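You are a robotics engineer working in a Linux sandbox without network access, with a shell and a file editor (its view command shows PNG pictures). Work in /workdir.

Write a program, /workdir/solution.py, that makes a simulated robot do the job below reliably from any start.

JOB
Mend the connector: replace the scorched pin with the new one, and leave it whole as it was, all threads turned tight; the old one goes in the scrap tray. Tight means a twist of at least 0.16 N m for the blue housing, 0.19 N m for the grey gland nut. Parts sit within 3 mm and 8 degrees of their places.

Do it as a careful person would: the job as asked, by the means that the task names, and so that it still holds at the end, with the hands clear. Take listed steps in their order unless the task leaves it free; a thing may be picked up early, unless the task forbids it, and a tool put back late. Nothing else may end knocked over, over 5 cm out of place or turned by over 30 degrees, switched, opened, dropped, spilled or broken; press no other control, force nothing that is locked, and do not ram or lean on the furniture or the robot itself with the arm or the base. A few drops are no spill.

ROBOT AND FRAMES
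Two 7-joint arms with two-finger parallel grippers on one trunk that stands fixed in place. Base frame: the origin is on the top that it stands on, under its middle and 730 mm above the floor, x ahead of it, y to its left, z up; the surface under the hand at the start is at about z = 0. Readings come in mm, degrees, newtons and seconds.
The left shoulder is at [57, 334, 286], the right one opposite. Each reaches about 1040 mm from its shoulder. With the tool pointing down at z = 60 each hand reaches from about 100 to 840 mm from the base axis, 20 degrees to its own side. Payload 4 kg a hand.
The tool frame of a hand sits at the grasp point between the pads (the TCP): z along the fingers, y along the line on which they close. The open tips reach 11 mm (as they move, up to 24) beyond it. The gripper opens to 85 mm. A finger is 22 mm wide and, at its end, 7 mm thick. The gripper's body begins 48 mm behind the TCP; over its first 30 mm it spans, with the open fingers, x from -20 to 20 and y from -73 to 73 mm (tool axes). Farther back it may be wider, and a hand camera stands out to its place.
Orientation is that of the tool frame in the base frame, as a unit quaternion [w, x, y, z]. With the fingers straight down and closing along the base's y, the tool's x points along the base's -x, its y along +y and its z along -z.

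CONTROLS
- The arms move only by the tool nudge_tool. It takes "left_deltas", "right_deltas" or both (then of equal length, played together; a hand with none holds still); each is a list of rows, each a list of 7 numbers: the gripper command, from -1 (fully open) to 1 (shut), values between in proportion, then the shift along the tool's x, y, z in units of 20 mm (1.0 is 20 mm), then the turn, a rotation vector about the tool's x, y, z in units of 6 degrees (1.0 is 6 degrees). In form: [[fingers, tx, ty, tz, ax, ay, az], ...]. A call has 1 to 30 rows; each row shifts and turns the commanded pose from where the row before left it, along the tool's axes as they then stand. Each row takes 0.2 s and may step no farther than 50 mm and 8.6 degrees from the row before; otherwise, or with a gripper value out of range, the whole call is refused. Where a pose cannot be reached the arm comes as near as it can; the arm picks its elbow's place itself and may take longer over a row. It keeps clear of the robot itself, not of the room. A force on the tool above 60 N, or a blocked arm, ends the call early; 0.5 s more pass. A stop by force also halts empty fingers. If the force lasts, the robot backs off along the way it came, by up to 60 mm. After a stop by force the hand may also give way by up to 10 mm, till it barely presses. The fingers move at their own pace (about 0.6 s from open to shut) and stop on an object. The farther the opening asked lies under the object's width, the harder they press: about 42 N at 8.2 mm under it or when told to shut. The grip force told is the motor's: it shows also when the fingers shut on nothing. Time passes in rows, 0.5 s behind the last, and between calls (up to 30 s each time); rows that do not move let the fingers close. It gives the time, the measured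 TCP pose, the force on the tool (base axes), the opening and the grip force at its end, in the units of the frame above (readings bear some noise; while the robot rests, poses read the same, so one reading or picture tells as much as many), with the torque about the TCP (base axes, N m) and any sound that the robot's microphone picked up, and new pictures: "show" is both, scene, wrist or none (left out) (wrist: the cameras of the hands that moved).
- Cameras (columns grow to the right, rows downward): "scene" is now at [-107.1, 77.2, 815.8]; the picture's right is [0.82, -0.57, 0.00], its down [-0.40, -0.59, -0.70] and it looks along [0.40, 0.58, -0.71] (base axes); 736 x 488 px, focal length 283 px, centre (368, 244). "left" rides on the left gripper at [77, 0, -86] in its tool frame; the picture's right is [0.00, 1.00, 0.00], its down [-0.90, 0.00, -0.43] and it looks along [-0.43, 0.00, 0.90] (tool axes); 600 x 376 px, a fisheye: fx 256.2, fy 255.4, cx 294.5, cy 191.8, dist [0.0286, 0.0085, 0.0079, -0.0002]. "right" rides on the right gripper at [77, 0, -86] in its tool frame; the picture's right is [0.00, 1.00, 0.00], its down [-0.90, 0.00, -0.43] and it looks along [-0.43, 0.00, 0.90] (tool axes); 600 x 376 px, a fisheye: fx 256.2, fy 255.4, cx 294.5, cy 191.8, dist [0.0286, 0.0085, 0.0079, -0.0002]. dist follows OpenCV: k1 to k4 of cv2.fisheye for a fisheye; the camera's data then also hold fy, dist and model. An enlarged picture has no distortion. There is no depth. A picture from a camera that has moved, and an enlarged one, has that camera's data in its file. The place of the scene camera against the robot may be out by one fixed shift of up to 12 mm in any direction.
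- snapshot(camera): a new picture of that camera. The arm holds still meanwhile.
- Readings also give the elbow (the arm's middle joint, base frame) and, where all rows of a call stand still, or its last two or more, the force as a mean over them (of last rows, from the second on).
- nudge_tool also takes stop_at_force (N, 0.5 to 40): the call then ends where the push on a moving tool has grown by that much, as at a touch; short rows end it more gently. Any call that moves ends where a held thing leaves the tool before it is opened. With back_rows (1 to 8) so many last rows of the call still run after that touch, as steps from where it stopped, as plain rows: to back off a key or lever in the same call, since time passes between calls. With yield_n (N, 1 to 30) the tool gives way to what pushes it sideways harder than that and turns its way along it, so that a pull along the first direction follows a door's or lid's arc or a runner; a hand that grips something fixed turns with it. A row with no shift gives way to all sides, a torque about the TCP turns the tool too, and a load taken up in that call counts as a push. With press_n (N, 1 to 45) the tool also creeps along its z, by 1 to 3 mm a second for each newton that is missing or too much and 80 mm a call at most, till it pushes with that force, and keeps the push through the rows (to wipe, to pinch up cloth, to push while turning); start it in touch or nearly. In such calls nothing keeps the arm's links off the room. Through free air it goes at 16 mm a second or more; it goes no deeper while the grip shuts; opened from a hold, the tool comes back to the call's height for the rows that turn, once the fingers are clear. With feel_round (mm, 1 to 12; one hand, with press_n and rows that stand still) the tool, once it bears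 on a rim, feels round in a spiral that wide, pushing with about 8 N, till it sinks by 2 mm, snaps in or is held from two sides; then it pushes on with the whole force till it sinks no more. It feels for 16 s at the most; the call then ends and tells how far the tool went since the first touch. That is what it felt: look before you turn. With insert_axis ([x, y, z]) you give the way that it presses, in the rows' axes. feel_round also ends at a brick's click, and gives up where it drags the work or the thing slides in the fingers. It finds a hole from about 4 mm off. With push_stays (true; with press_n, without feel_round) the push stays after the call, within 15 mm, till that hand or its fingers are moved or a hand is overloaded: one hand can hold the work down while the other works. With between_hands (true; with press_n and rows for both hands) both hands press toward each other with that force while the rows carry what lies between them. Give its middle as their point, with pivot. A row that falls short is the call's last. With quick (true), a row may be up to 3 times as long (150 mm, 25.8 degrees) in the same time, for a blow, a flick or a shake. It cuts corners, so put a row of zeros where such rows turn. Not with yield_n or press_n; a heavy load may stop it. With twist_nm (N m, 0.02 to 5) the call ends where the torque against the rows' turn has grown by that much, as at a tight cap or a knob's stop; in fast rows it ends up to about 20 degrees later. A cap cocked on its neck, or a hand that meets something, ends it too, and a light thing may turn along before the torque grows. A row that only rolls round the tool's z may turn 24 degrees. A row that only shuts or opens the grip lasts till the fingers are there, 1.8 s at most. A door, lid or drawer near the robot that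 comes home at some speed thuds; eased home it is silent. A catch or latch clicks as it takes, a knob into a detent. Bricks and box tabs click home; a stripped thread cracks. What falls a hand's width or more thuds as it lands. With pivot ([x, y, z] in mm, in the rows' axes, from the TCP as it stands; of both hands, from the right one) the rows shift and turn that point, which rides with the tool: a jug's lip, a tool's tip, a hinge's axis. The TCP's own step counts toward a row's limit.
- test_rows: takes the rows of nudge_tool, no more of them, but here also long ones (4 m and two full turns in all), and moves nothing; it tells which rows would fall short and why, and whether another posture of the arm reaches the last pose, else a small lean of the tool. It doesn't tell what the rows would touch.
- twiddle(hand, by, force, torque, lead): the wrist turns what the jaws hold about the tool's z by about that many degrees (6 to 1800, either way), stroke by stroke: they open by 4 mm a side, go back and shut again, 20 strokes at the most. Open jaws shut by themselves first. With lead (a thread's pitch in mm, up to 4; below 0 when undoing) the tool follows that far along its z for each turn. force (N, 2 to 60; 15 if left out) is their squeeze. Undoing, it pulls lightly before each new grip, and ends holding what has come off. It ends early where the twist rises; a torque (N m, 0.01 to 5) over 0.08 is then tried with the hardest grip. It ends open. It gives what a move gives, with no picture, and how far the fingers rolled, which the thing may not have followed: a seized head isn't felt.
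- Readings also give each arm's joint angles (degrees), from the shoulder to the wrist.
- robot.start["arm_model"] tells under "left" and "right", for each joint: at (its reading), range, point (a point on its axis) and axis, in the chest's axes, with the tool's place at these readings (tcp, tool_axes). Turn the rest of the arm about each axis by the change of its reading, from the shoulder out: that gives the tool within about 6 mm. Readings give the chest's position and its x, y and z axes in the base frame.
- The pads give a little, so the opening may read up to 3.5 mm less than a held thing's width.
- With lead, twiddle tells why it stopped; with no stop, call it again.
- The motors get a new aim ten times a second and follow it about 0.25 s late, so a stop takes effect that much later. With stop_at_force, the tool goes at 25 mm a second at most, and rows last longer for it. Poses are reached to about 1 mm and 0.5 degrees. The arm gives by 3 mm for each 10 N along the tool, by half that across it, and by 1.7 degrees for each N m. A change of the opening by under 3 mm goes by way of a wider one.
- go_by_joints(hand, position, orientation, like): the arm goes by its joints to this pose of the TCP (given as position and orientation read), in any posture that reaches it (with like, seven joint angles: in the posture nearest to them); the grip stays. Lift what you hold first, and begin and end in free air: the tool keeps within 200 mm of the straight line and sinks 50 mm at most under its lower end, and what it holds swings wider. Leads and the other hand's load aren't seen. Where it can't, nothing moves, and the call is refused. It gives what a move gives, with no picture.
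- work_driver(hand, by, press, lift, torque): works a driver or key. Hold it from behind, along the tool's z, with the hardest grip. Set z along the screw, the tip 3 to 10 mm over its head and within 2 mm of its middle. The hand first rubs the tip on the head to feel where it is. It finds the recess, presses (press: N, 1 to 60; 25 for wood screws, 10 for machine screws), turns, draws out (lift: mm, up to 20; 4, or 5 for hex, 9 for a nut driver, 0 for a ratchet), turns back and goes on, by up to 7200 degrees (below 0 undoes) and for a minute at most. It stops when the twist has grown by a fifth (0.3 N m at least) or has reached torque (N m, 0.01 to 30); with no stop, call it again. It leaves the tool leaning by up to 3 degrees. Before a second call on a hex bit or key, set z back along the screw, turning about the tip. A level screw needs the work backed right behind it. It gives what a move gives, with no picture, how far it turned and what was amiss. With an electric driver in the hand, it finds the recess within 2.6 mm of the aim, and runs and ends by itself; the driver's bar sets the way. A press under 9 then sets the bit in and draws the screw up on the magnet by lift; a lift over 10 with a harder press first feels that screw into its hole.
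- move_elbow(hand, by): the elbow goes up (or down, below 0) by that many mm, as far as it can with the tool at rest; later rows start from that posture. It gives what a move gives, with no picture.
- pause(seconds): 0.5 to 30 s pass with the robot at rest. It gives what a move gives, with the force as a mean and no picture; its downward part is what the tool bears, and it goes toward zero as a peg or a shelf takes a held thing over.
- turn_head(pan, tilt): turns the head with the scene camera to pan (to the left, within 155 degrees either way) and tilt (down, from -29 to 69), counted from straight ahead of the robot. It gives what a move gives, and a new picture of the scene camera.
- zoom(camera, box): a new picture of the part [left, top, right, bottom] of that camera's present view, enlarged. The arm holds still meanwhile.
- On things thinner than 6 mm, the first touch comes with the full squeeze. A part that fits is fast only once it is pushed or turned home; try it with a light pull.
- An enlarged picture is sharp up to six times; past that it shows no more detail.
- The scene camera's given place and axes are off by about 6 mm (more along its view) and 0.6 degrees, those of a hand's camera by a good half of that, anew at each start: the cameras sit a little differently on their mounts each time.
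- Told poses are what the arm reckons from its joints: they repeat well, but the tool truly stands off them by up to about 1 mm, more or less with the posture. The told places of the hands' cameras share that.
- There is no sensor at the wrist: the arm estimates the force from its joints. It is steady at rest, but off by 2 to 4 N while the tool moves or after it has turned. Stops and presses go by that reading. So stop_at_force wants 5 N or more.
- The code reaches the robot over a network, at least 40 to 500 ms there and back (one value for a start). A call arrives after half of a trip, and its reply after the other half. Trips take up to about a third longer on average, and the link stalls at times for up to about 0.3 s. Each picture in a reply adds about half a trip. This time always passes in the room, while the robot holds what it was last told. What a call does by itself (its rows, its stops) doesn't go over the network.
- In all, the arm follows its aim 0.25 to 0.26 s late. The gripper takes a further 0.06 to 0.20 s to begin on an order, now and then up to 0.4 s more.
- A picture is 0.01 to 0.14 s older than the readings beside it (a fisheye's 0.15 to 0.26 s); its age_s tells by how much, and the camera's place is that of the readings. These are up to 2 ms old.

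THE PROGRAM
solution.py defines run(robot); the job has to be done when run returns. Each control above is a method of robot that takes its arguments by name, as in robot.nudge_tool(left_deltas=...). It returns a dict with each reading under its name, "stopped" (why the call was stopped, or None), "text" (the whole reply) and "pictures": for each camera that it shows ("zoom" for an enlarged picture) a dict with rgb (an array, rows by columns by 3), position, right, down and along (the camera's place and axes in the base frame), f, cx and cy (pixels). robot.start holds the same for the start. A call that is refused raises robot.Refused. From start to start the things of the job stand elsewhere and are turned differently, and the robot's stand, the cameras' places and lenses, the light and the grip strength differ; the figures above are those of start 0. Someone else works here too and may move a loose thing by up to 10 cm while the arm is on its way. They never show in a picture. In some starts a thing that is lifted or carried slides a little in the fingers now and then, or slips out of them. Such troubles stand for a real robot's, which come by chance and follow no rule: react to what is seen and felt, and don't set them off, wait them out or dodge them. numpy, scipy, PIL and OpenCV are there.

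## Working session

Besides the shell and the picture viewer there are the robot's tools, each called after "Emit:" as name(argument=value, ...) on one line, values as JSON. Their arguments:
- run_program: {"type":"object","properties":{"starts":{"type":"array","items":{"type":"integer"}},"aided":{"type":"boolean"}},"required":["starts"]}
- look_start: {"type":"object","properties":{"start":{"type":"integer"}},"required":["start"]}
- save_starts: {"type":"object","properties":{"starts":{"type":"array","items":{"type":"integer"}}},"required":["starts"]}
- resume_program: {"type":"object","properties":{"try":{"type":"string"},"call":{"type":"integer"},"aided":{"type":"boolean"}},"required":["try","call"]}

Start 0 reads:
clock: 0.0
left_position: [167.7, 662.9, 346.6]
left_orientation: [0.0, -0.002, 1.0, 0.001]
left_force: [0.0, 0.0, 0.0]
left_moment: [0.0, 0.0, 0.0]
left_width: 85.2
left_grasp_force: 0.0
left_joint angles: [-39.8, 5.2, 36.2, 94.6, -3.1, 81.1, -103.8]
left_elbow: [88.1, 361.9, 705.0]
right_position: [371.8, 56.8, 319.2]
right_orientation: [0.0, 0.001, 1.0, 0.001]
right_force: [0.0, 0.0, 0.0]
right_moment: [0.0, 0.0, 0.0]
right_width: 85.2
right_grasp_force: 0.1
right_joint angles: [51.2, 26.0, 0.4, 70.5, -0.2, 83.5, 129.2]
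right_elbow: [180.1, -190.0, 663.9]
chest position: [0.1, 0.1, 286.0]
chest axes: [[1.0, -0.0002, 0.0], [0.0002, 1.0, 0.0], [0.0, 0.0, 1.0]]
head pan, tilt: [55.6, 45.3]
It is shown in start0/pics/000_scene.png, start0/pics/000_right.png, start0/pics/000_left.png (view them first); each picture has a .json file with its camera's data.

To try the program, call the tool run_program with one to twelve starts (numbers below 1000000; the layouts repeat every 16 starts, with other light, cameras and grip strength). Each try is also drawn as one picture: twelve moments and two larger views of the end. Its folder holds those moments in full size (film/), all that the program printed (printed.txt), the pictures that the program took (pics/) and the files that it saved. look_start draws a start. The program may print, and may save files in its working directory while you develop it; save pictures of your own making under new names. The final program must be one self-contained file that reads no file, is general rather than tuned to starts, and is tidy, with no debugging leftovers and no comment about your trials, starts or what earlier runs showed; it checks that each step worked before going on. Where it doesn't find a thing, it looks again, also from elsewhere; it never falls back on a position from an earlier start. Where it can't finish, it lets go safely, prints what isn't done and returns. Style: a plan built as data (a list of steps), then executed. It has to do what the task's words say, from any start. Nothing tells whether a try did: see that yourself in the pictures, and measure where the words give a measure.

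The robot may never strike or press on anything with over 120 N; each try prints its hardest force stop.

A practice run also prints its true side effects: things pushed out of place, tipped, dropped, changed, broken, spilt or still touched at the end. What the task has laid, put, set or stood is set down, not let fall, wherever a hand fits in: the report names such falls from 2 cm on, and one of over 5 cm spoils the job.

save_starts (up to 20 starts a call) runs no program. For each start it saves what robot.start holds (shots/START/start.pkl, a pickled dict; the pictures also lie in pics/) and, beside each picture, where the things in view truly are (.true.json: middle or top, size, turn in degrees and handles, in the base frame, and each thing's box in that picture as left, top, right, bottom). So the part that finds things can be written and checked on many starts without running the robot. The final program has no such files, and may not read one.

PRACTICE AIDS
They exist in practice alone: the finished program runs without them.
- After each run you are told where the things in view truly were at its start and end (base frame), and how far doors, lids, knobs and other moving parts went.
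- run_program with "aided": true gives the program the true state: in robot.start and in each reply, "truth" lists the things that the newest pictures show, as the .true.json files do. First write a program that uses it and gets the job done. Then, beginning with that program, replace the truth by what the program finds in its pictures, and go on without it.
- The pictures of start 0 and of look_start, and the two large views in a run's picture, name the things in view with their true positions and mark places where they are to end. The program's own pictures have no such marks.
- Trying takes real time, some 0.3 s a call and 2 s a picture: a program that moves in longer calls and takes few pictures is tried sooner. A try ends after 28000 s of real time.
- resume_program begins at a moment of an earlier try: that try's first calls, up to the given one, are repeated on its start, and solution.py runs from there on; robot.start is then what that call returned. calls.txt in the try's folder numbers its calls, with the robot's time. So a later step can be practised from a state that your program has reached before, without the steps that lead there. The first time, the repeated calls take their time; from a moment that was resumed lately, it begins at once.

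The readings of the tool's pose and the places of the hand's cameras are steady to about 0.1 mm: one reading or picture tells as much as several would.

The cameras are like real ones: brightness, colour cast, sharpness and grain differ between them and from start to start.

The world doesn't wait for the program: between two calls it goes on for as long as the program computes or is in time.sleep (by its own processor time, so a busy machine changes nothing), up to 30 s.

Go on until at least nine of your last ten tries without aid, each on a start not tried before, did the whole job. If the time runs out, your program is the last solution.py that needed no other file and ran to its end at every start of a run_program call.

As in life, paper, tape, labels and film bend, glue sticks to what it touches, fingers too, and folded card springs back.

```bash
cd /workdir; ls -laR . | head -60; cat start0/pics/*.json; nproc; free -g; python3 -c "import cv2, numpy, scipy; print(cv2.__version__, numpy.__version__, scipy.__version__)"
```

```text
.:
total 16
drwxr-xr-x  4 agent agent 4096 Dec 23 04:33 .
drwxr-xr-x 22 root  root  4096 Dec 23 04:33 ..
drwxr-xr-x  2 agent agent 4096 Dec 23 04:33 pics
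drwxr-xr-x  3 agent agent 4096 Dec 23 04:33 start0

./pics:
total 8
drwxr-xr-x 2 agent agent 4096 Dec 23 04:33 .
drwxr-xr-x 4 agent agent 4096 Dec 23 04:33 ..

./start0:
total 12
drwxr-xr-x 3 agent agent 4096 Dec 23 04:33 .
drwxr-xr-x 4 agent agent 4096 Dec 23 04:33 ..
drwxr-xr-x 2 agent agent 4096 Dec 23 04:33 pics

./start0/pics:
total 1212
drwxr-xr-x 2 agent agent   4096 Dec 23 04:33 .
drwxr-xr-x 3 agent agent   4096 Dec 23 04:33 ..
-rw-r--r-- 1 agent agent    266 Jan  1  1970 000_left.json
-rw-r--r-- 1 agent agent 347067 Jan  1  1970 000_left.png
-rw-r--r-- 1 agent agent    268 Jan  1  1970 000_right.json
-rw-r--r-- 1 agent agent 388381 Jan  1  1970 000_right.png
-rw-r--r-- 1 agent agent    192 Jan  1  1970 000_scene.json
-rw-r--r-- 1 agent agent 480983 Jan  1  1970 000_scene.png
{"position": [90.7, 661.8, 432.5], "right": [-0.0033, 1.0, 0.0018], "down": [0.9026, 0.0021, 0.4305], "along": [0.4305, 0.003, -0.9026], "f": 256.2, "cx": 294.5, "cy": 191.8, "fy": 255.4, "dist": [0.0286, 0.0085, 0.0079, -0.0002], "model": "fisheye", "age_s": 0.196}{"position": [294.3, 57.2, 405.2], "right": [0.0006, 1.0, 0.0002], "down": [0.9026, -0.0007, 0.4305], "along": [0.4305, -0.0001, -0.9026], "f": 256.2, "cx": 294.5, "cy": 191.8, "fy": 255.4, "dist": [0.0286, 0.0085, 0.0079, -0.0002], "model": "fisheye", "age_s": 0.177}{"position": [-107.1, 77.2, 815.8], "right": [0.8246, -0.5657, 0.0], "down": [-0.402, -0.586, -0.7035], "along": [0.398, 0.5802, -0.7107], "f": 282.6, "cx": 368.0, "cy": 244.0, "age_s": 0.022}2
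               total        used        free      shared  buff/cache   available
Mem:               3           0           3           0           0           3
Swap:              0           0           0
4.12.0 2.3.5 1.16.1
```

View /workdir/start0/pics/000_scene.png

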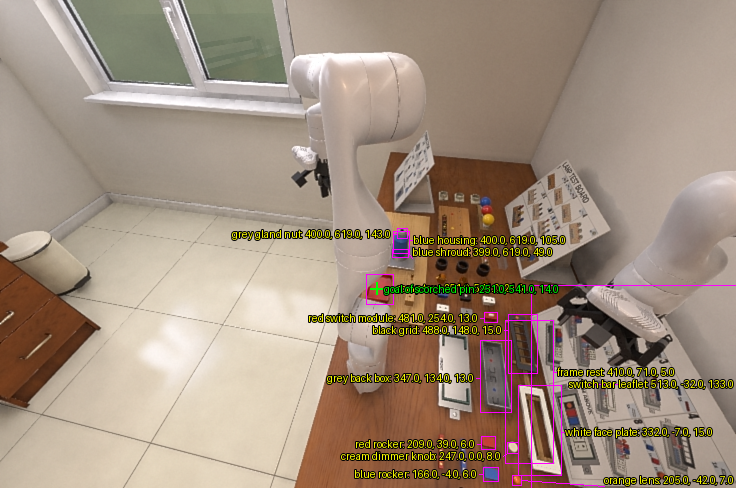

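View /workdir/start0/pics/000_right.png

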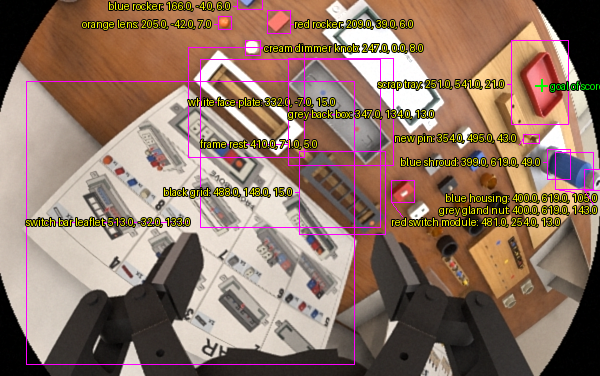

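View /workdir/start0/pics/000_left.png

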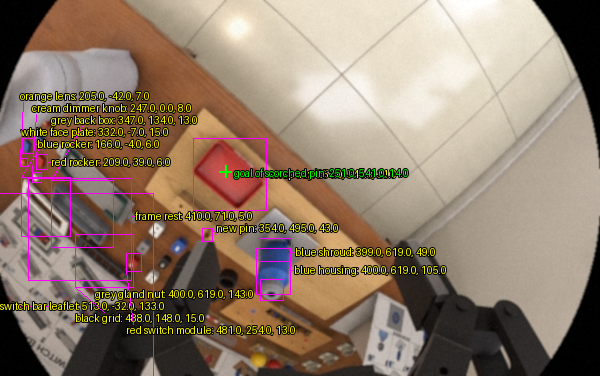

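Emit:
save_starts(starts=[0,1,2,3,4,5,6,7,8,9,10,11,12,13,14,15])

```text
shots/0: start.pkl, pics/000_scene.true.json, pics/000_right.true.json, pics/000_left.true.json
shots/1: start.pkl, pics/000_scene.true.json, pics/000_right.true.json, pics/000_left.true.json
shots/2: start.pkl, pics/000_scene.true.json, pics/000_right.true.json, pics/000_left.true.json
shots/3: start.pkl, pics/000_scene.true.json, pics/000_right.true.json, pics/000_left.true.json
shots/4: start.pkl, pics/000_scene.true.json, pics/000_right.true.json, pics/000_left.true.json
shots/5: start.pkl, pics/000_scene.true.json, pics/000_right.true.json, pics/000_left.true.json
shots/6: start.pkl, pics/000_scene.true.json, pics/000_right.true.json, pics/000_left.true.json
shots/7: start.pkl, pics/000_scene.true.json, pics/000_right.true.json, pics/000_left.true.json
shots/8: start.pkl, pics/000_scene.true.json, pics/000_right.true.json, pics/000_left.true.json
shots/9: start.pkl, pics/000_scene.true.json, pics/000_right.true.json, pics/000_left.true.json
shots/10: start.pkl, pics/000_scene.true.json, pics/000_right.true.json, pics/000_left.true.json
shots/11: start.pkl, pics/000_scene.true.json, pics/000_right.true.json, pics/000_left.true.json
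shots/12: start.pkl, pics/000_scene.true.json, pics/000_right.true.json, pics/000_left.true.json
shots/13: start.pkl, pics/000_scene.true.json, pics/000_right.true.json, pics/000_left.true.json
shots/14: start.pkl, pics/000_scene.true.json, pics/000_right.true.json, pics/000_left.true.json
shots/15: start.pkl, pics/000_scene.true.json, pics/000_right.true.json, pics/000_left.true.json
```

Emit:
look_start(start=1)

```text
clock: 0.0
left_position: [373.7, 492.3, 357.8]
left_orientation: [0.0, 0.0, 1.0, 0.0]
left_force: [0.0, 0.0, 0.0]
left_moment: [0.0, 0.0, 0.0]
left_width: 85.2
left_grasp_force: 0.0
left_joint angles: [-1.3, 5.4, 29.5, 92.0, -2.7, 83.3, -149.0]
left_elbow: [103.1, 337.0, 704.1]
right_position: [370.3, 65.9, 406.2]
right_orientation: [0.0, 0.0, 1.0, 0.0]
right_force: [0.0, 0.0, 0.0]
right_moment: [0.0, 0.0, 0.0]
right_width: 85.2
right_grasp_force: 0.0
right_joint angles: [51.8, 27.4, 0.1, 52.2, -0.1, 100.4, 128.3]
right_elbow: [184.0, -181.0, 659.0]
chest position: [0.3, 0.1, 286.0]
chest axes: [[1.0, -0.0002, 0.0], [0.0002, 1.0, 0.0], [0.0, 0.0, 1.0]]
head pan, tilt: [65.1, 56.2]
pictures: runs/002_start1/pics/000_scene.png, runs/002_start1/pics/000_right.png, runs/002_start1/pics/000_left.png
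```

```bash
cd /workdir; ls shots/0 shots/0/pics; cat shots/0/pics/000_left.true.json; echo; python3 -c "
import pickle
s=pickle.load(open('shots/0/start.pkl','rb'))
for k,v in s.items():
    if k=='pictures':
        for c,p in v.items(): print(c,{a:(b if a!='rgb' else b.shape) for a,b in p.items()})
    else: print(k,repr(v))
"
```

```text
shots/0:
pics
start.pkl

shots/0/pics:
000_left.json
000_left.png
000_left.true.json
000_right.json
000_right.png
000_right.true.json
000_scene.json
000_scene.png
000_scene.true.json
{"time_s": 0.0, "things": [{"name": "new pin", "centre": [354.0, 495.0, 43.0], "size": [12.0, 12.0, 62.0], "yaw": -135.0, "tilt": 0, "foot_top_z": [12.0, 74.0], "box": [202, 228, 212, 241]}, {"name": "blue shroud", "centre": [399.0, 619.0, 49.0], "size": [56.0, 57.0, 50.0], "yaw": -135.0, "tilt": 0, "foot_top_z": [24.0, 74.0], "box": [259, 238, 291, 261]}, {"name": "blue housing", "centre": [400.0, 619.0, 105.0], "size": [55.0, 55.0, 78.0], "yaw": -135.0, "tilt": 0, "foot_top_z": [66.0, 144.0], "box": [256, 248, 290, 294]}, {"name": "grey gland nut", "centre": [400.0, 619.0, 143.0], "size": [35.0, 35.0, 19.0], "yaw": -135.0, "tilt": 0, "foot_top_z": [134.0, 153.0], "box": [260, 279, 283, 300]}, {"name": "scrap", "top": [251.0, 541.0, 14.0], "size": [104.0, 74.0], "yaw": -135.0}, {"name": "switch bar leaflet", "centre": [513.0, -32.0, 133.0], "size": [420.0, 193.0, 265.0], "yaw": -135.0, "tilt": 0, "foot_top_z": [0.0, 265.0], "box": [-16, 193, 153, 400]}, {"name": "white face plate", "centre": [332.0, -7.0, 15.0], "size": [178.0, 58.0, 9.0], "yaw": -135.0, "tilt": 0, "foot_top_z": [10.0, 19.0], "box": [21, 177, 70, 236]}, {"name": "frame rest", "centre": [410.0, 71.0, 5.0], "size": [358.0, 64.0, 10.0], "yaw": -135.0, "tilt": 0, "foot_top_z": [0.0, 10.0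], "box": [28, 178, 131, 280]}, {"name": "grey back box", "centre": [347.0, 134.0, 13.0], "size": [174.0, 56.0, 26.0], "yaw": -135.0, "tilt": 0, "foot_top_z": [0.0, 26.0], "box": [51, 180, 113, 247]}, {"name": "black grid", "centre": [488.0, 148.0, 15.0], "size": [174.0, 50.0, 9.0], "yaw": -135.0, "tilt": 0, "foot_top_z": [10.0, 19.0], "box": [75, 234, 133, 287]}, {"name": "cream dimmer knob", "centre": [247.0, 0.0, 8.0], "size": [20.0, 20.0, 15.0], "yaw": -135.0, "tilt": 0, "foot_top_z": [0.0, 15.0], "box": [32, 172, 41, 182]}, {"name": "red rocker", "centre": [209.0, 39.0, 6.0], "size": [19.0, 28.0, 11.0], "yaw": -135.0, "tilt": 0, "foot_top_z": [0.0, 11.0], "box": [36, 154, 47, 169]}, {"name": "scrap tray", "centre": [251.0, 541.0, 21.0], "size": [110.0, 80.0, 22.0], "yaw": -135.0, "tilt": 0, "foot_top_z": [10.0, 32.0], "box": [193, 138, 266, 210]}, {"name": "orange lens", "centre": [205.0, -42.0, 7.0], "size": [16.0, 16.0, 14.0], "yaw": -135.0, "tilt": 0, "foot_top_z": [0.0, 14.0], "box": [20, 158, 27, 166]}, {"name": "blue rocker", "centre": [166.0, -4.0, 6.0], "size": [19.0, 28.0, 11.0], "yaw": -135.0, "tilt": 0, "foot_top_z": [0.0, 11.0], "box": [22, 138, 33, 153]}, {"name": "red switch module", "centre": [481.0, 254.0, 13.0], "size": [22.0, 36.0, 26.0], "yaw": -135.0, "tilt": 0, "foot_top_z": [0.0, 26.0], "box": [126, 253, 141, 271]}]}
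stopped None
text 'clock: 0.0\nleft_position: [167.7, 662.9, 346.6]\nleft_orientation: [0.0, -0.002, 1.0, 0.001]\nleft_force: [0.0, 0.0, 0.0]\nleft_moment: [0.0, 0.0, 0.0]\nleft_width: 85.2\nleft_grasp_force: 0.0\nleft_joint angles: [-39.8, 5.2, 36.2, 94.6, -3.1, 81.1, -103.8]\nleft_elbow: [88.1, 361.9, 705.0]\nright_position: [371.8, 56.8, 319.2]\nright_orientation: [0.0, 0.001, 1.0, 0.001]\nright_force: [0.0, 0.0, 0.0]\nright_moment: [0.0, 0.0, 0.0]\nright_width: 85.2\nright_grasp_force: 0.1\nright_joint angles: [51.2, 26.0, 0.4, 70.5, -0.2, 83.5, 129.2]\nright_elbow: [180.1, -190.0, 663.9]\nchest position: [0.1, 0.1, 286.0]\nchest axes: [[1.0, -0.0002, 0.0], [0.0002, 1.0, 0.0], [0.0, 0.0, 1.0]]\nhead pan, tilt: [55.6, 45.3]'
clock 0.0
left_position [167.7, 662.9, 346.6]
left_orientation [0.0, -0.002, 1.0, 0.001]
left_force [0.0, 0.0, 0.0]
left_moment [0.0, 0.0, 0.0]
left_width 85.2
left_grasp_force 0.0
left_joint angles [-39.8, 5.2, 36.2, 94.6, -3.1, 81.1, -103.8]
left_elbow [88.1, 361.9, 705.0]
right_position [371.8, 56.8, 319.2]
right_orientation [0.0, 0.001, 1.0, 0.001]
right_force [0.0, 0.0, 0.0]
right_moment [0.0, 0.0, 0.0]
right_width 85.2
right_grasp_force 0.1
right_joint angles [51.2, 26.0, 0.4, 70.5, -0.2, 83.5, 129.2]
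right_elbow [180.1, -190.0, 663.9]
chest position [0.1, 0.1, 286.0]
chest axes [[1.0, -0.0002, 0.0], [0.0002, 1.0, 0.0], [0.0, 0.0, 1.0]]
head pan, tilt [55.6, 45.3]
scene {'position': array([-107.1,   77.2,  815.8]), 'right': array([ 0.8246, -0.5657,  0.    ]), 'down': array([-0.402 , -0.586 , -0.7035]), 'along': array([ 0.398 ,  0.5802, -0.7107]), 'f': 282.6, 'cx': 368.0, 'cy': 244.0, 'age_s': 0.022, 'rgb': (488, 736, 3)}
right {'position': array([294.3,  57.2, 405.2]), 'right': array([6.e-04, 1.e+00, 2.e-04]), 'down': array([ 9.026e-01, -7.000e-04,  4.305e-01]), 'along': array([ 4.305e-01, -1.000e-04, -9.026e-01]), 'f': 256.2, 'cx': 294.5, 'cy': 191.8, 'fy': 255.4, 'dist': array([ 0.0286,  0.0085,  0.0079, -0.0002]), 'model': 'fisheye', 'age_s': 0.177, 'rgb': (376, 600, 3)}
left {'position': array([ 90.7, 661.8, 432.5]), 'right': array([-0.0033,  1.    ,  0.0018]), 'down': array([0.9026, 0.0021, 0.4305]), 'along': array([ 0.4305,  0.003 , -0.9026]), 'f': 256.2, 'cx': 294.5, 'cy': 191.8, 'fy': 255.4, 'dist': array([ 0.0286,  0.0085,  0.0079, -0.0002]), 'model': 'fisheye', 'age_s': 0.196, 'rgb': (376, 600, 3)}
arm_model {'left': {'at': [-39.83, 5.18, 36.19, 94.6, -3.08, 81.08, -103.8], 'range': [[-175.0, 175.0], [-126.0, 126.0], [-175.0, 175.0], [2.0, 145.0], [-175.0, 175.0], [-117.0, 117.0], [-175.0, 175.0]], 'point': [[60.0, 330.0, -128.3], [56.6, 334.1, 0.0], [67.1, 351.2, 209.6], [87.8, 361.8, 418.7], [142.5, 560.5, 386.6], [167.3, 662.2, 370.5], [167.6, 662.5, 203.0]], 'axis': [[0.0, 0.0, -1.0], [-0.6405, 0.768, 0.0], [0.0693, 0.0578, 0.9959], [-0.9685, 0.2431, 0.0533], [0.2327, 0.9605, -0.1525], [-0.9719, 0.2355, 0.0002], [0.0004, 0.0025, -1.0]], 'slides': [False, False, False, False, False, False, False], 'tcp': [167.6, 662.9, 61.0], 'tool_axes': [[-1.0, -0.0032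, -0.0004], [-0.0032, 1.0, 0.0025], [0.0004, 0.0025, -1.0]]}, 'right': {'at': [51.2, 25.97, 0.44, 70.51, -0.23, 83.48, 129.19], 'range': [[-175.0, 175.0], [-126.0, 126.0], [-175.0, 175.0], [2.0, 145.0], [-175.0, 175.0], [-117.0, 117.0], [-175.0, 175.0]], 'point': [[60.0, -330.0, -128.3], [64.2, -333.4, 0.0], [126.9, -265.6, 189.2], [179.7, -189.7, 378.3], [305.7, -25.3, 354.7], [372.1, 56.4, 342.8], [372.0, 56.6, 175.3]], 'axis': [[0.0, 0.0, 1.0], [-0.7793, 0.6266, 0.0], [-0.2744, -0.3413, -0.899], [-0.7749, 0.632, -0.0034], [-0.6283, -0.7697, 0.1128], [-0.7747, 0.6324, 0.0005], [-0.0001, -0.0009, 1.0]], 'slides': [False, False, False, False, False, False, False], 'tcp': [372.0, 56.8, 33.3], 'tool_axes': [[-1.0, 0.0007, -0.0001], [0.0007, 1.0, 0.0009], [0.0001, 0.0009, -1.0]]}}
```

View /workdir/runs/002_start1/pics/000_scene.png

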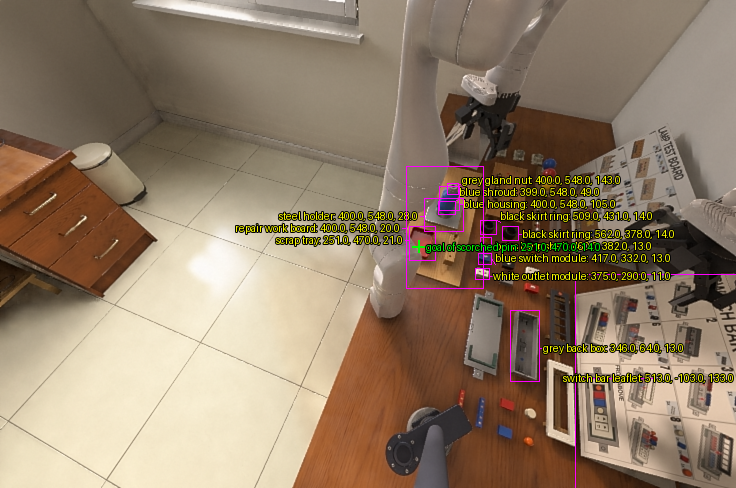

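View /workdir/runs/002_start1/pics/000_left.png

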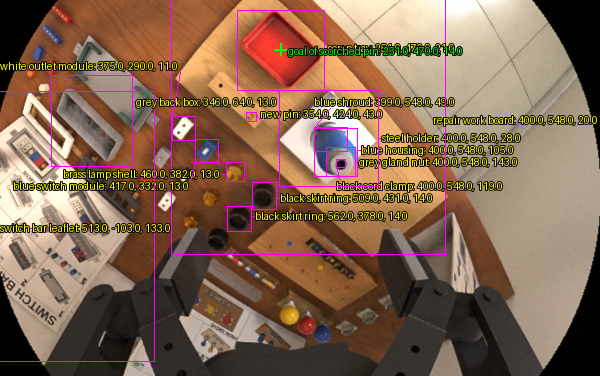

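```bash
cd /workdir; python3 -c "
import json,glob,pickle
names=set()
for s in range(16):
    d={}
    for f in glob.glob(f'shots/{s}/pics/*.true.json'):
        for t in json.load(open(f))['things']:
            d[t['name']]=t; names.add(t['name'])
    st=pickle.load(open(f'shots/{s}/start.pkl','rb'))
    print('---',s, st['left_position'], st['right_position'], st['head pan, tilt'], st['chest position'])
    for n,t in d.items():
        if any(k in n for k in ['pin','housing','gland','shroud','scrap','holder','clamp','repair','insert','conn','carrier']):
            print('   ',{k:v for k,v in t.items() if k!='box'})
print(names)
"
```

```text
--- 0 [167.7, 662.9, 346.6] [371.8, 56.8, 319.2] [55.6, 45.3] [0.1, 0.1, 286.0]
    {'name': 'new pin', 'centre': [354.0, 495.0, 43.0], 'size': [12.0, 12.0, 62.0], 'yaw': -135.0, 'tilt': 0, 'foot_top_z': [12.0, 74.0]}
    {'name': 'blue shroud', 'centre': [399.0, 619.0, 49.0], 'size': [56.0, 57.0, 50.0], 'yaw': -135.0, 'tilt': 0, 'foot_top_z': [24.0, 74.0]}
    {'name': 'blue housing', 'centre': [400.0, 619.0, 105.0], 'size': [55.0, 55.0, 78.0], 'yaw': -135.0, 'tilt': 0, 'foot_top_z': [66.0, 144.0]}
    {'name': 'grey gland nut', 'centre': [400.0, 619.0, 143.0], 'size': [35.0, 35.0, 19.0], 'yaw': -135.0, 'tilt': 0, 'foot_top_z': [134.0, 153.0]}
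    {'name': 'scrap', 'top': [251.0, 541.0, 14.0], 'size': [104.0, 74.0], 'yaw': -135.0}
    {'name': 'scrap tray', 'centre': [251.0, 541.0, 21.0], 'size': [110.0, 80.0, 22.0], 'yaw': -135.0, 'tilt': 0, 'foot_top_z': [10.0, 32.0]}
--- 1 [373.7, 492.3, 357.8] [370.3, 65.9, 406.2] [65.1, 56.2] [0.3, 0.1, 286.0]
    {'name': 'new pin', 'centre': [354.0, 424.0, 43.0], 'size': [12.0, 12.0, 62.0], 'yaw': -135.0, 'tilt': 0, 'foot_top_z': [12.0, 74.0]}
    {'name': 'black cord clamp', 'centre': [400.0, 548.0, 119.0], 'size': [42.0, 42.0, 19.0], 'yaw': -135.0, 'tilt': 0, 'foot_top_z': [109.0, 128.0]}
    {'name': 'blue shroud', 'centre': [399.0, 548.0, 49.0], 'size': [56.0, 57.0, 50.0], 'yaw': -135.0, 'tilt': 0, 'foot_top_z': [24.0, 74.0]}
    {'name': 'blue housing', 'centre': [400.0, 548.0, 105.0], 'size': [55.0, 55.0, 78.0], 'yaw': -135.0, 'tilt': 0, 'foot_top_z': [66.0, 144.0]}
    {'name': 'grey gland nut', 'centre': [400.0, 548.0, 143.0], 'size': [35.0, 35.0, 19.0], 'yaw': -135.0, 'tilt': 0, 'foot_top_z': [134.0, 153.0]}
    {'name': 'scrap', 'top': [251.0, 470.0, 14.0], 'size': [104.0, 74.0], 'yaw': -135.0}
    {'name': 'steel holder', 'centre': [400.0, 548.0, 28.0], 'size': [120.0, 120.0, 36.0], 'yaw': -135.0, 'tilt': 0, 'foot_top_z': [10.0, 46.0]}
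    {'name': 'repair work board', 'centre': [400.0, 548.0, 20.0], 'size': [540.0, 214.0, 40.0], 'yaw': -135.0, 'tilt': 0, 'foot_top_z': [0.0, 40.0]}
    {'name': 'scrap tray', 'centre': [251.0, 470.0, 21.0], 'size': [110.0, 80.0, 22.0], 'yaw': -135.0, 'tilt': 0, 'foot_top_z': [10.0, 32.0]}
--- 2 [369.8, 520.6, 398.4] [460.3, 1.6, 361.9] [72.0, 55.9] [0.1, -0.0, 286.0]
    {'name': 'new pin', 'centre': [354.0, 495.0, 43.0], 'size': [12.0, 12.0, 62.0], 'yaw': -135.0, 'tilt': 0, 'foot_top_z': [12.0, 74.0]}
    {'name': 'blue shroud', 'centre': [399.0, 619.0, 49.0], 'size': [56.0, 57.0, 50.0], 'yaw': -135.0, 'tilt': 0, 'foot_top_z': [24.0, 74.0]}
    {'name': 'blue housing', 'centre': [400.0, 619.0, 105.0], 'size': [55.0, 55.0, 78.0], 'yaw': -135.0, 'tilt': 0, 'foot_top_z': [66.0, 144.0]}
    {'name': 'grey gland nut', 'centre': [400.0, 619.0, 143.0], 'size': [35.0, 35.0, 19.0], 'yaw': -135.0, 'tilt': 0, 'foot_top_z': [134.0, 153.0]}
    {'name': 'scrap', 'top': [251.0, 541.0, 14.0], 'size': [104.0, 74.0], 'yaw': -135.0}
    {'name': 'steel holder', 'centre': [400.0, 619.0, 28.0], 'size': [120.0, 120.0, 36.0], 'yaw': -135.0, 'tilt': 0, 'foot_top_z': [10.0, 46.0]}
    {'name': 'scrap tray', 'centre': [251.0, 541.0, 21.0], 'size': [110.0, 80.0, 22.0], 'yaw': -135.0, 'tilt': 0, 'foot_top_z': [10.0, 32.0]}
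    {'name': 'repair work board', 'centre': [400.0, 619.0, 20.0], 'size': [540.0, 214.0, 40.0], 'yaw': -135.0, 'tilt': 0, 'foot_top_z': [0.0, 40.0]}
--- 3 [423.4, 456.6, 370.6] [372.2, 56.0, 354.9] [31.7, 53.7] [0.0, -0.1, 285.7]
    {'name': 'new pin', 'centre': [354.0, 424.0, 43.0], 'size': [12.0, 12.0, 62.0], 'yaw': -135.0, 'tilt': 0, 'foot_top_z': [12.0, 74.0]}
    {'name': 'black cord clamp', 'centre': [400.0, 548.0, 119.0], 'size': [42.0, 42.0, 19.0], 'yaw': -135.0, 'tilt': 0, 'foot_top_z': [109.0, 128.0]}
    {'name': 'blue shroud', 'centre': [399.0, 548.0, 49.0], 'size': [56.0, 57.0, 50.0], 'yaw': -135.0, 'tilt': 0, 'foot_top_z': [24.0, 74.0]}
    {'name': 'blue housing', 'centre': [400.0, 548.0, 105.0], 'size': [55.0, 55.0, 78.0], 'yaw': -135.0, 'tilt': 0, 'foot_top_z': [66.0, 144.0]}
    {'name': 'grey gland nut', 'centre': [400.0, 548.0, 143.0], 'size': [35.0, 35.0, 19.0], 'yaw': -135.0, 'tilt': 0, 'foot_top_z': [134.0, 153.0]}
    {'name': 'scrap', 'top': [251.0, 470.0, 14.0], 'size': [104.0, 74.0], 'yaw': -135.0}
    {'name': 'steel holder', 'centre': [400.0, 548.0, 28.0], 'size': [120.0, 120.0, 36.0], 'yaw': -135.0, 'tilt': 0, 'foot_top_z': [10.0, 46.0]}
    {'name': 'repair work board', 'centre': [400.0, 548.0, 20.0], 'size': [540.0, 214.0, 40.0], 'yaw': -135.0, 'tilt': 0, 'foot_top_z': [0.0, 40.0]}
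--- 4 [408.0, 493.1, 352.3] [374.6, 33.9, 325.6] [62.7, 51.8] [0.1, -0.1, 285.7]
    {'name': 'new pin', 'centre': [354.0, 424.0, 43.0], 'size': [12.0, 12.0, 62.0], 'yaw': -135.0, 'tilt': 0, 'foot_top_z': [12.0, 74.0]}
    {'name': 'black cord clamp', 'centre': [400.0, 548.0, 119.0], 'size': [42.0, 42.0, 19.0], 'yaw': -135.0, 'tilt': 0, 'foot_top_z': [109.0, 128.0]}
    {'name': 'blue shroud', 'centre': [399.0, 548.0, 49.0], 'size': [56.0, 57.0, 50.0], 'yaw': -135.0, 'tilt': 0, 'foot_top_z': [24.0, 74.0]}
    {'name': 'blue housing', 'centre': [400.0, 548.0, 105.0], 'size': [55.0, 55.0, 78.0], 'yaw': -135.0, 'tilt': 0, 'foot_top_z': [66.0, 144.0]}
    {'name': 'grey gland nut', 'centre': [400.0, 548.0, 143.0], 'size': [35.0, 35.0, 19.0], 'yaw': -135.0, 'tilt': 0, 'foot_top_z': [134.0, 153.0]}
    {'name': 'scrap', 'top': [251.0, 470.0, 14.0], 'size': [104.0, 74.0], 'yaw': -135.0}
    {'name': 'steel holder', 'centre': [400.0, 548.0, 28.0], 'size': [120.0, 120.0, 36.0], 'yaw': -135.0, 'tilt': 0, 'foot_top_z': [10.0, 46.0]}
    {'name': 'repair work board', 'centre': [400.0, 548.0, 20.0], 'size': [540.0, 214.0, 40.0], 'yaw': -135.0, 'tilt': 0, 'foot_top_z': [0.0, 40.0]}
--- 5 [438.2, 519.9, 329.2] [376.2, 10.4, 285.6] [31.3, 56.2] [-0.0, 0.2, 285.7]
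    {'name': 'new pin', 'centre': [354.0, 424.0, 43.0], 'size': [12.0, 12.0, 62.0], 'yaw': -135.0, 'tilt': 0, 'foot_top_z': [12.0, 74.0]}
    {'name': 'black cord clamp', 'centre': [400.0, 548.0, 119.0], 'size': [42.0, 42.0, 19.0], 'yaw': -135.0, 'tilt': 0, 'foot_top_z': [109.0, 128.0]}
    {'name': 'blue shroud', 'centre': [399.0, 548.0, 49.0], 'size': [56.0, 57.0, 50.0], 'yaw': -135.0, 'tilt': 0, 'foot_top_z': [24.0, 74.0]}
    {'name': 'blue housing', 'centre': [400.0, 548.0, 105.0], 'size': [55.0, 55.0, 78.0], 'yaw': -135.0, 'tilt': 0, 'foot_top_z': [66.0, 144.0]}
    {'name': 'grey gland nut', 'centre': [400.0, 548.0, 143.0], 'size': [35.0, 35.0, 19.0], 'yaw': -135.0, 'tilt': 0, 'foot_top_z': [134.0, 153.0]}
    {'name': 'scrap', 'top': [251.0, 470.0, 14.0], 'size': [104.0, 74.0], 'yaw': -135.0}
    {'name': 'steel holder', 'centre': [400.0, 548.0, 28.0], 'size': [120.0, 120.0, 36.0], 'yaw': -135.0, 'tilt': 0, 'foot_top_z': [10.0, 46.0]}
    {'name': 'repair work board', 'centre': [400.0, 548.0, 20.0], 'size': [540.0, 214.0, 40.0], 'yaw': -135.0, 'tilt': 0, 'foot_top_z': [0.0, 40.0]}
--- 6 [366.8, 509.2, 348.2] [371.9, 52.9, 284.2] [67.0, 45.2] [0.3, 0.2, 285.7]
    {'name': 'new pin', 'centre': [354.0, 424.0, 43.0], 'size': [12.0, 12.0, 62.0], 'yaw': -135.0, 'tilt': 0, 'foot_top_z': [12.0, 74.0]}
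    {'name': 'black cord clamp', 'centre': [400.0, 548.0, 119.0], 'size': [42.0, 42.0, 19.0], 'yaw': -135.0, 'tilt': 0, 'foot_top_z': [109.0, 128.0]}
    {'name': 'blue shroud', 'centre': [399.0, 548.0, 49.0], 'size': [56.0, 57.0, 50.0], 'yaw': -135.0, 'tilt': 0, 'foot_top_z': [24.0, 74.0]}
    {'name': 'blue housing', 'centre': [400.0, 548.0, 105.0], 'size': [55.0, 55.0, 78.0], 'yaw': -135.0, 'tilt': 0, 'foot_top_z': [66.0, 144.0]}
    {'name': 'grey gland nut', 'centre': [400.0, 548.0, 143.0], 'size': [35.0, 35.0, 19.0], 'yaw': -135.0, 'tilt': 0, 'foot_top_z': [134.0, 153.0]}
    {'name': 'scrap', 'top': [251.0, 470.0, 14.0], 'size': [104.0, 74.0], 'yaw': -135.0}
    {'name': 'steel holder', 'centre': [400.0, 548.0, 28.0], 'size': [120.0, 120.0, 36.0], 'yaw': -135.0, 'tilt': 0, 'foot_top_z': [10.0, 46.0]}
--- 7 [439.2, 487.9, 312.5] [370.7, 62.6, 284.7] [46.7, 55.4] [0.1, -0.2, 285.6]
    {'name': 'new pin', 'centre': [354.0, 424.0, 43.0], 'size': [12.0, 12.0, 62.0], 'yaw': -135.0, 'tilt': 0, 'foot_top_z': [12.0, 74.0]}
    {'name': 'black cord clamp', 'centre': [400.0, 548.0, 119.0], 'size': [42.0, 42.0, 19.0], 'yaw': -135.0, 'tilt': 0, 'foot_top_z': [109.0, 128.0]}
    {'name': 'blue shroud', 'centre': [399.0, 548.0, 49.0], 'size': [56.0, 57.0, 50.0], 'yaw': -135.0, 'tilt': 0, 'foot_top_z': [24.0, 74.0]}
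    {'name': 'blue housing', 'centre': [400.0, 548.0, 105.0], 'size': [55.0, 55.0, 78.0], 'yaw': -135.0, 'tilt': 0, 'foot_top_z': [66.0, 144.0]}
    {'name': 'grey gland nut', 'centre': [400.0, 548.0, 143.0], 'size': [35.0, 35.0, 19.0], 'yaw': -135.0, 'tilt': 0, 'foot_top_z': [134.0, 153.0]}
    {'name': 'scrap', 'top': [251.0, 470.0, 14.0], 'size': [104.0, 74.0], 'yaw': -135.0}
    {'name': 'steel holder', 'centre': [400.0, 548.0, 28.0], 'size': [120.0, 120.0, 36.0], 'yaw': -135.0, 'tilt': 0, 'foot_top_z': [10.0, 46.0]}
    {'name': 'repair work board', 'centre': [400.0, 548.0, 20.0], 'size': [540.0, 214.0, 40.0], 'yaw': -135.0, 'tilt': 0, 'foot_top_z': [0.0, 40.0]}
--- 8 [400.2, 482.2, 334.0] [375.4, 17.1, 285.0] [31.8, 59.3] [-0.2, -0.2, 285.8]
    {'name': 'new pin', 'centre': [354.0, 424.0, 43.0], 'size': [12.0, 12.0, 62.0], 'yaw': -135.0, 'tilt': 0, 'foot_top_z': [12.0, 74.0]}
    {'name': 'black cord clamp', 'centre': [400.0, 548.0, 119.0], 'size': [42.0, 42.0, 19.0], 'yaw': -135.0, 'tilt': 0, 'foot_top_z': [109.0, 128.0]}
    {'name': 'blue shroud', 'centre': [399.0, 548.0, 49.0], 'size': [56.0, 57.0, 50.0], 'yaw': -135.0, 'tilt': 0, 'foot_top_z': [24.0, 74.0]}
    {'name': 'blue housing', 'centre': [400.0, 548.0, 105.0], 'size': [55.0, 55.0, 78.0], 'yaw': -135.0, 'tilt': 0, 'foot_top_z': [66.0, 144.0]}
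    {'name': 'grey gland nut', 'centre': [400.0, 548.0, 143.0], 'size': [35.0, 35.0, 19.0], 'yaw': -135.0, 'tilt': 0, 'foot_top_z': [134.0, 153.0]}
    {'name': 'scrap', 'top': [251.0, 470.0, 14.0], 'size': [104.0, 74.0], 'yaw': -135.0}
    {'name': 'steel holder', 'centre': [400.0, 548.0, 28.0], 'size': [120.0, 120.0, 36.0], 'yaw': -135.0, 'tilt': 0, 'foot_top_z': [10.0, 46.0]}
    {'name': 'repair work board', 'centre': [400.0, 548.0, 20.0], 'size': [540.0, 214.0, 40.0], 'yaw': -135.0, 'tilt': 0, 'foot_top_z': [0.0, 40.0]}
--- 9 [427.8, 458.5, 358.8] [374.2, 37.2, 310.0] [33.5, 55.8] [-0.1, -0.1, 285.9]
    {'name': 'new pin', 'centre': [354.0, 424.0, 43.0], 'size': [12.0, 12.0, 62.0], 'yaw': -135.0, 'tilt': 0, 'foot_top_z': [12.0, 74.0]}
    {'name': 'black cord clamp', 'centre': [400.0, 548.0, 119.0], 'size': [42.0, 42.0, 19.0], 'yaw': -135.0, 'tilt': 0, 'foot_top_z': [109.0, 128.0]}
    {'name': 'blue shroud', 'centre': [399.0, 548.0, 49.0], 'size': [56.0, 57.0, 50.0], 'yaw': -135.0, 'tilt': 0, 'foot_top_z': [24.0, 74.0]}
    {'name': 'blue housing', 'centre': [400.0, 548.0, 105.0], 'size': [55.0, 55.0, 78.0], 'yaw': -135.0, 'tilt': 0, 'foot_top_z': [66.0, 144.0]}
    {'name': 'grey gland nut', 'centre': [400.0, 548.0, 143.0], 'size': [35.0, 35.0, 19.0], 'yaw': -135.0, 'tilt': 0, 'foot_top_z': [134.0, 153.0]}
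    {'name': 'scrap', 'top': [259.0, 457.0, 14.0], 'size': [104.0, 74.0], 'yaw': 0.0}
    {'name': 'steel holder', 'centre': [400.0, 548.0, 28.0], 'size': [120.0, 120.0, 36.0], 'yaw': -135.0, 'tilt': 0, 'foot_top_z': [10.0, 46.0]}
--- 10 [432.7, 453.8, 374.6] [374.8, 25.5, 339.2] [64.9, 43.1] [-0.0, 0.0, 285.8]
    {'name': 'new pin', 'centre': [354.0, 424.0, 43.0], 'size': [12.0, 12.0, 62.0], 'yaw': -135.0, 'tilt': 0, 'foot_top_z': [12.0, 74.0]}
    {'name': 'black cord clamp', 'centre': [400.0, 548.0, 119.0], 'size': [42.0, 42.0, 19.0], 'yaw': -135.0, 'tilt': 0, 'foot_top_z': [109.0, 128.0]}
    {'name': 'blue shroud', 'centre': [399.0, 548.0, 49.0], 'size': [56.0, 57.0, 50.0], 'yaw': -135.0, 'tilt': 0, 'foot_top_z': [24.0, 74.0]}
    {'name': 'blue housing', 'centre': [400.0, 548.0, 105.0], 'size': [55.0, 55.0, 78.0], 'yaw': -135.0, 'tilt': 0, 'foot_top_z': [66.0, 144.0]}
    {'name': 'grey gland nut', 'centre': [400.0, 548.0, 143.0], 'size': [35.0, 35.0, 19.0], 'yaw': -135.0, 'tilt': 0, 'foot_top_z': [134.0, 153.0]}
    {'name': 'scrap', 'top': [251.0, 470.0, 14.0], 'size': [104.0, 74.0], 'yaw': -135.0}
    {'name': 'steel holder', 'centre': [400.0, 548.0, 28.0], 'size': [120.0, 120.0, 36.0], 'yaw': -135.0, 'tilt': 0, 'foot_top_z': [10.0, 46.0]}
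--- 11 [372.3, 504.8, 321.4] [374.9, 30.4, 285.0] [32.2, 52.4] [0.1, -0.1, 285.9]
    {'name': 'new pin', 'centre': [354.0, 424.0, 43.0], 'size': [12.0, 12.0, 62.0], 'yaw': -135.0, 'tilt': 0, 'foot_top_z': [12.0, 74.0]}
    {'name': 'black cord clamp', 'centre': [400.0, 548.0, 119.0], 'size': [42.0, 42.0, 19.0], 'yaw': -135.0, 'tilt': 0, 'foot_top_z': [109.0, 128.0]}
    {'name': 'blue shroud', 'centre': [399.0, 548.0, 49.0], 'size': [56.0, 57.0, 50.0], 'yaw': -135.0, 'tilt': 0, 'foot_top_z': [24.0, 74.0]}
    {'name': 'blue housing', 'centre': [400.0, 548.0, 105.0], 'size': [55.0, 55.0, 78.0], 'yaw': -135.0, 'tilt': 0, 'foot_top_z': [66.0, 144.0]}
    {'name': 'grey gland nut', 'centre': [400.0, 548.0, 143.0], 'size': [35.0, 35.0, 19.0], 'yaw': -135.0, 'tilt': 0, 'foot_top_z': [134.0, 153.0]}
    {'name': 'scrap', 'top': [251.0, 470.0, 14.0], 'size': [104.0, 74.0], 'yaw': -135.0}
    {'name': 'steel holder', 'centre': [400.0, 548.0, 28.0], 'size': [120.0, 120.0, 36.0], 'yaw': -135.0, 'tilt': 0, 'foot_top_z': [10.0, 46.0]}
    {'name': 'repair work board', 'centre': [400.0, 548.0, 20.0], 'size': [540.0, 214.0, 40.0], 'yaw': -135.0, 'tilt': 0, 'foot_top_z': [0.0, 40.0]}
    {'name': 'scrap tray', 'centre': [251.0, 470.0, 21.0], 'size': [110.0, 80.0, 22.0], 'yaw': -135.0, 'tilt': 0, 'foot_top_z': [10.0, 32.0]}
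--- 12 [419.8, 465.8, 392.2] [375.0, 30.1, 362.4] [37.3, 50.5] [0.1, -0.0, 286.0]
    {'name': 'new pin', 'centre': [354.0, 424.0, 43.0], 'size': [12.0, 12.0, 62.0], 'yaw': -135.0, 'tilt': 0, 'foot_top_z': [12.0, 74.0]}
    {'name': 'black cord clamp', 'centre': [400.0, 548.0, 119.0], 'size': [42.0, 42.0, 19.0], 'yaw': -135.0, 'tilt': 0, 'foot_top_z': [109.0, 128.0]}
    {'name': 'blue shroud', 'centre': [399.0, 548.0, 49.0], 'size': [56.0, 57.0, 50.0], 'yaw': -135.0, 'tilt': 0, 'foot_top_z': [24.0, 74.0]}
    {'name': 'blue housing', 'centre': [400.0, 548.0, 105.0], 'size': [55.0, 55.0, 78.0], 'yaw': -135.0, 'tilt': 0, 'foot_top_z': [66.0, 144.0]}
    {'name': 'grey gland nut', 'centre': [400.0, 548.0, 143.0], 'size': [35.0, 35.0, 19.0], 'yaw': -135.0, 'tilt': 0, 'foot_top_z': [134.0, 153.0]}
    {'name': 'scrap', 'top': [251.0, 470.0, 14.0], 'size': [104.0, 74.0], 'yaw': -135.0}
    {'name': 'steel holder', 'centre': [400.0, 548.0, 28.0], 'size': [120.0, 120.0, 36.0], 'yaw': -135.0, 'tilt': 0, 'foot_top_z': [10.0, 46.0]}
    {'name': 'repair work board', 'centre': [400.0, 548.0, 20.0], 'size': [540.0, 214.0, 40.0], 'yaw': -135.0, 'tilt': 0, 'foot_top_z': [0.0, 40.0]}
--- 13 [412.9, 471.4, 372.4] [374.1, 38.8, 284.6] [43.3, 56.5] [0.2, -0.2, 285.9]
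    {'name': 'new pin', 'centre': [354.0, 424.0, 43.0], 'size': [12.0, 12.0, 62.0], 'yaw': -135.0, 'tilt': 0, 'foot_top_z': [12.0, 74.0]}
    {'name': 'black cord clamp', 'centre': [400.0, 548.0, 119.0], 'size': [42.0, 42.0, 19.0], 'yaw': -135.0, 'tilt': 0, 'foot_top_z': [109.0, 128.0]}
    {'name': 'blue shroud', 'centre': [399.0, 548.0, 49.0], 'size': [56.0, 57.0, 50.0], 'yaw': -135.0, 'tilt': 0, 'foot_top_z': [24.0, 74.0]}
    {'name': 'blue housing', 'centre': [400.0, 548.0, 105.0], 'size': [55.0, 55.0, 78.0], 'yaw': -135.0, 'tilt': 0, 'foot_top_z': [66.0, 144.0]}
    {'name': 'grey gland nut', 'centre': [400.0, 548.0, 143.0], 'size': [35.0, 35.0, 19.0], 'yaw': -135.0, 'tilt': 0, 'foot_top_z': [134.0, 153.0]}
    {'name': 'scrap', 'top': [258.0, 445.0, 14.0], 'size': [104.0, 74.0], 'yaw': 47.0}
--- 14 [390.0, 490.5, 373.9] [376.5, 12.3, 285.8] [49.9, 56.6] [-0.0, -0.1, 285.9]
    {'name': 'new pin', 'centre': [389.0, 460.0, 43.0], 'size': [12.0, 12.0, 62.0], 'yaw': -135.0, 'tilt': 0, 'foot_top_z': [12.0, 74.0]}
    {'name': 'blue shroud', 'centre': [435.0, 584.0, 49.0], 'size': [56.0, 57.0, 50.0], 'yaw': -135.0, 'tilt': 0, 'foot_top_z': [24.0, 74.0]}
    {'name': 'blue housing', 'centre': [435.0, 583.0, 105.0], 'size': [55.0, 55.0, 78.0], 'yaw': -135.0, 'tilt': 0, 'foot_top_z': [66.0, 144.0]}
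    {'name': 'grey gland nut', 'centre': [435.0, 583.0, 143.0], 'size': [35.0, 35.0, 19.0], 'yaw': -135.0, 'tilt': 0, 'foot_top_z': [134.0, 153.0]}
    {'name': 'scrap', 'top': [286.0, 506.0, 14.0], 'size': [104.0, 74.0], 'yaw': -135.0}
--- 15 [393.0, 561.4, 336.2] [375.0, 29.8, 284.9] [33.8, 51.0] [-0.1, 0.0, 285.7]
    {'name': 'new pin', 'centre': [354.0, 424.0, 43.0], 'size': [12.0, 12.0, 62.0], 'yaw': -135.0, 'tilt': 0, 'foot_top_z': [12.0, 74.0]}
    {'name': 'black cord clamp', 'centre': [400.0, 548.0, 119.0], 'size': [42.0, 42.0, 19.0], 'yaw': -135.0, 'tilt': 0, 'foot_top_z': [109.0, 128.0]}
    {'name': 'blue shroud', 'centre': [399.0, 548.0, 49.0], 'size': [56.0, 57.0, 50.0], 'yaw': -135.0, 'tilt': 0, 'foot_top_z': [24.0, 74.0]}
    {'name': 'blue housing', 'centre': [400.0, 548.0, 105.0], 'size': [55.0, 55.0, 78.0], 'yaw': -135.0, 'tilt': 0, 'foot_top_z': [66.0, 144.0]}
    {'name': 'grey gland nut', 'centre': [400.0, 548.0, 143.0], 'size': [35.0, 35.0, 19.0], 'yaw': -135.0, 'tilt': 0, 'foot_top_z': [134.0, 153.0]}
    {'name': 'scrap', 'top': [251.0, 470.0, 14.0], 'size': [104.0, 74.0], 'yaw': -135.0}
    {'name': 'steel holder', 'centre': [400.0, 548.0, 28.0], 'size': [120.0, 120.0, 36.0], 'yaw': -135.0, 'tilt': 0, 'foot_top_z': [10.0, 46.0]}
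    {'name': 'repair work board', 'centre': [400.0, 548.0, 20.0], 'size': [540.0, 214.0, 40.0], 'yaw': -135.0, 'tilt': 0, 'foot_top_z': [0.0, 40.0]}
{'scrap', 'red switch module', 'black grid', 'grey dimmer module', 'scrap tray', 'steel holder', 'brass lamp shell', 'black cord clamp', 'black skirt ring', 'white outlet module', 'blue housing', 'grey back box', 'switch bar leaflet', 'grey gland nut', 'repair work board', 'orange lens', 'blue switch module', 'cream dimmer knob', 'new pin', 'white face plate', 'red rocker', 'blue terminal strip', 'blue shroud', 'blue rocker', 'frame rest', 'red terminal strip'}
```

```bash
cd /workdir; mkdir -p tmp; python3 -c "
import cv2,numpy as np
for c in ['left','scene']:
    ims=[cv2.imread(f'shots/{s}/pics/000_{c}.png') for s in range(16)]
    print([i.shape for i in ims])
    h,w=ims[0].shape[:2]
    ims=[cv2.resize(i,(w*3//4,h*3//4),interpolation=cv2.INTER_AREA) for i in ims]
    cv2.imwrite(f'tmp/all_{c}.png',np.vstack([np.hstack(ims[i*4:i*4+4]) for i in range(4)]))
"
```

```text
[(376, 600, 3), (376, 600, 3), (376, 600, 3), (376, 600, 3), (376, 600, 3), (376, 600, 3), (376, 600, 3), (376, 600, 3), (376, 600, 3), (376, 600, 3), (376, 600, 3), (376, 600, 3), (376, 600, 3), (376, 600, 3), (376, 600, 3), (376, 600, 3)]
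[(488, 736, 3), (488, 736, 3), (488, 736, 3), (488, 736, 3), (488, 736, 3), (488, 736, 3), (488, 736, 3), (488, 736, 3), (488, 736, 3), (488, 736, 3), (488, 736, 3), (488, 736, 3), (488, 736, 3), (488, 736, 3), (488, 736, 3), (488, 736, 3)]
```

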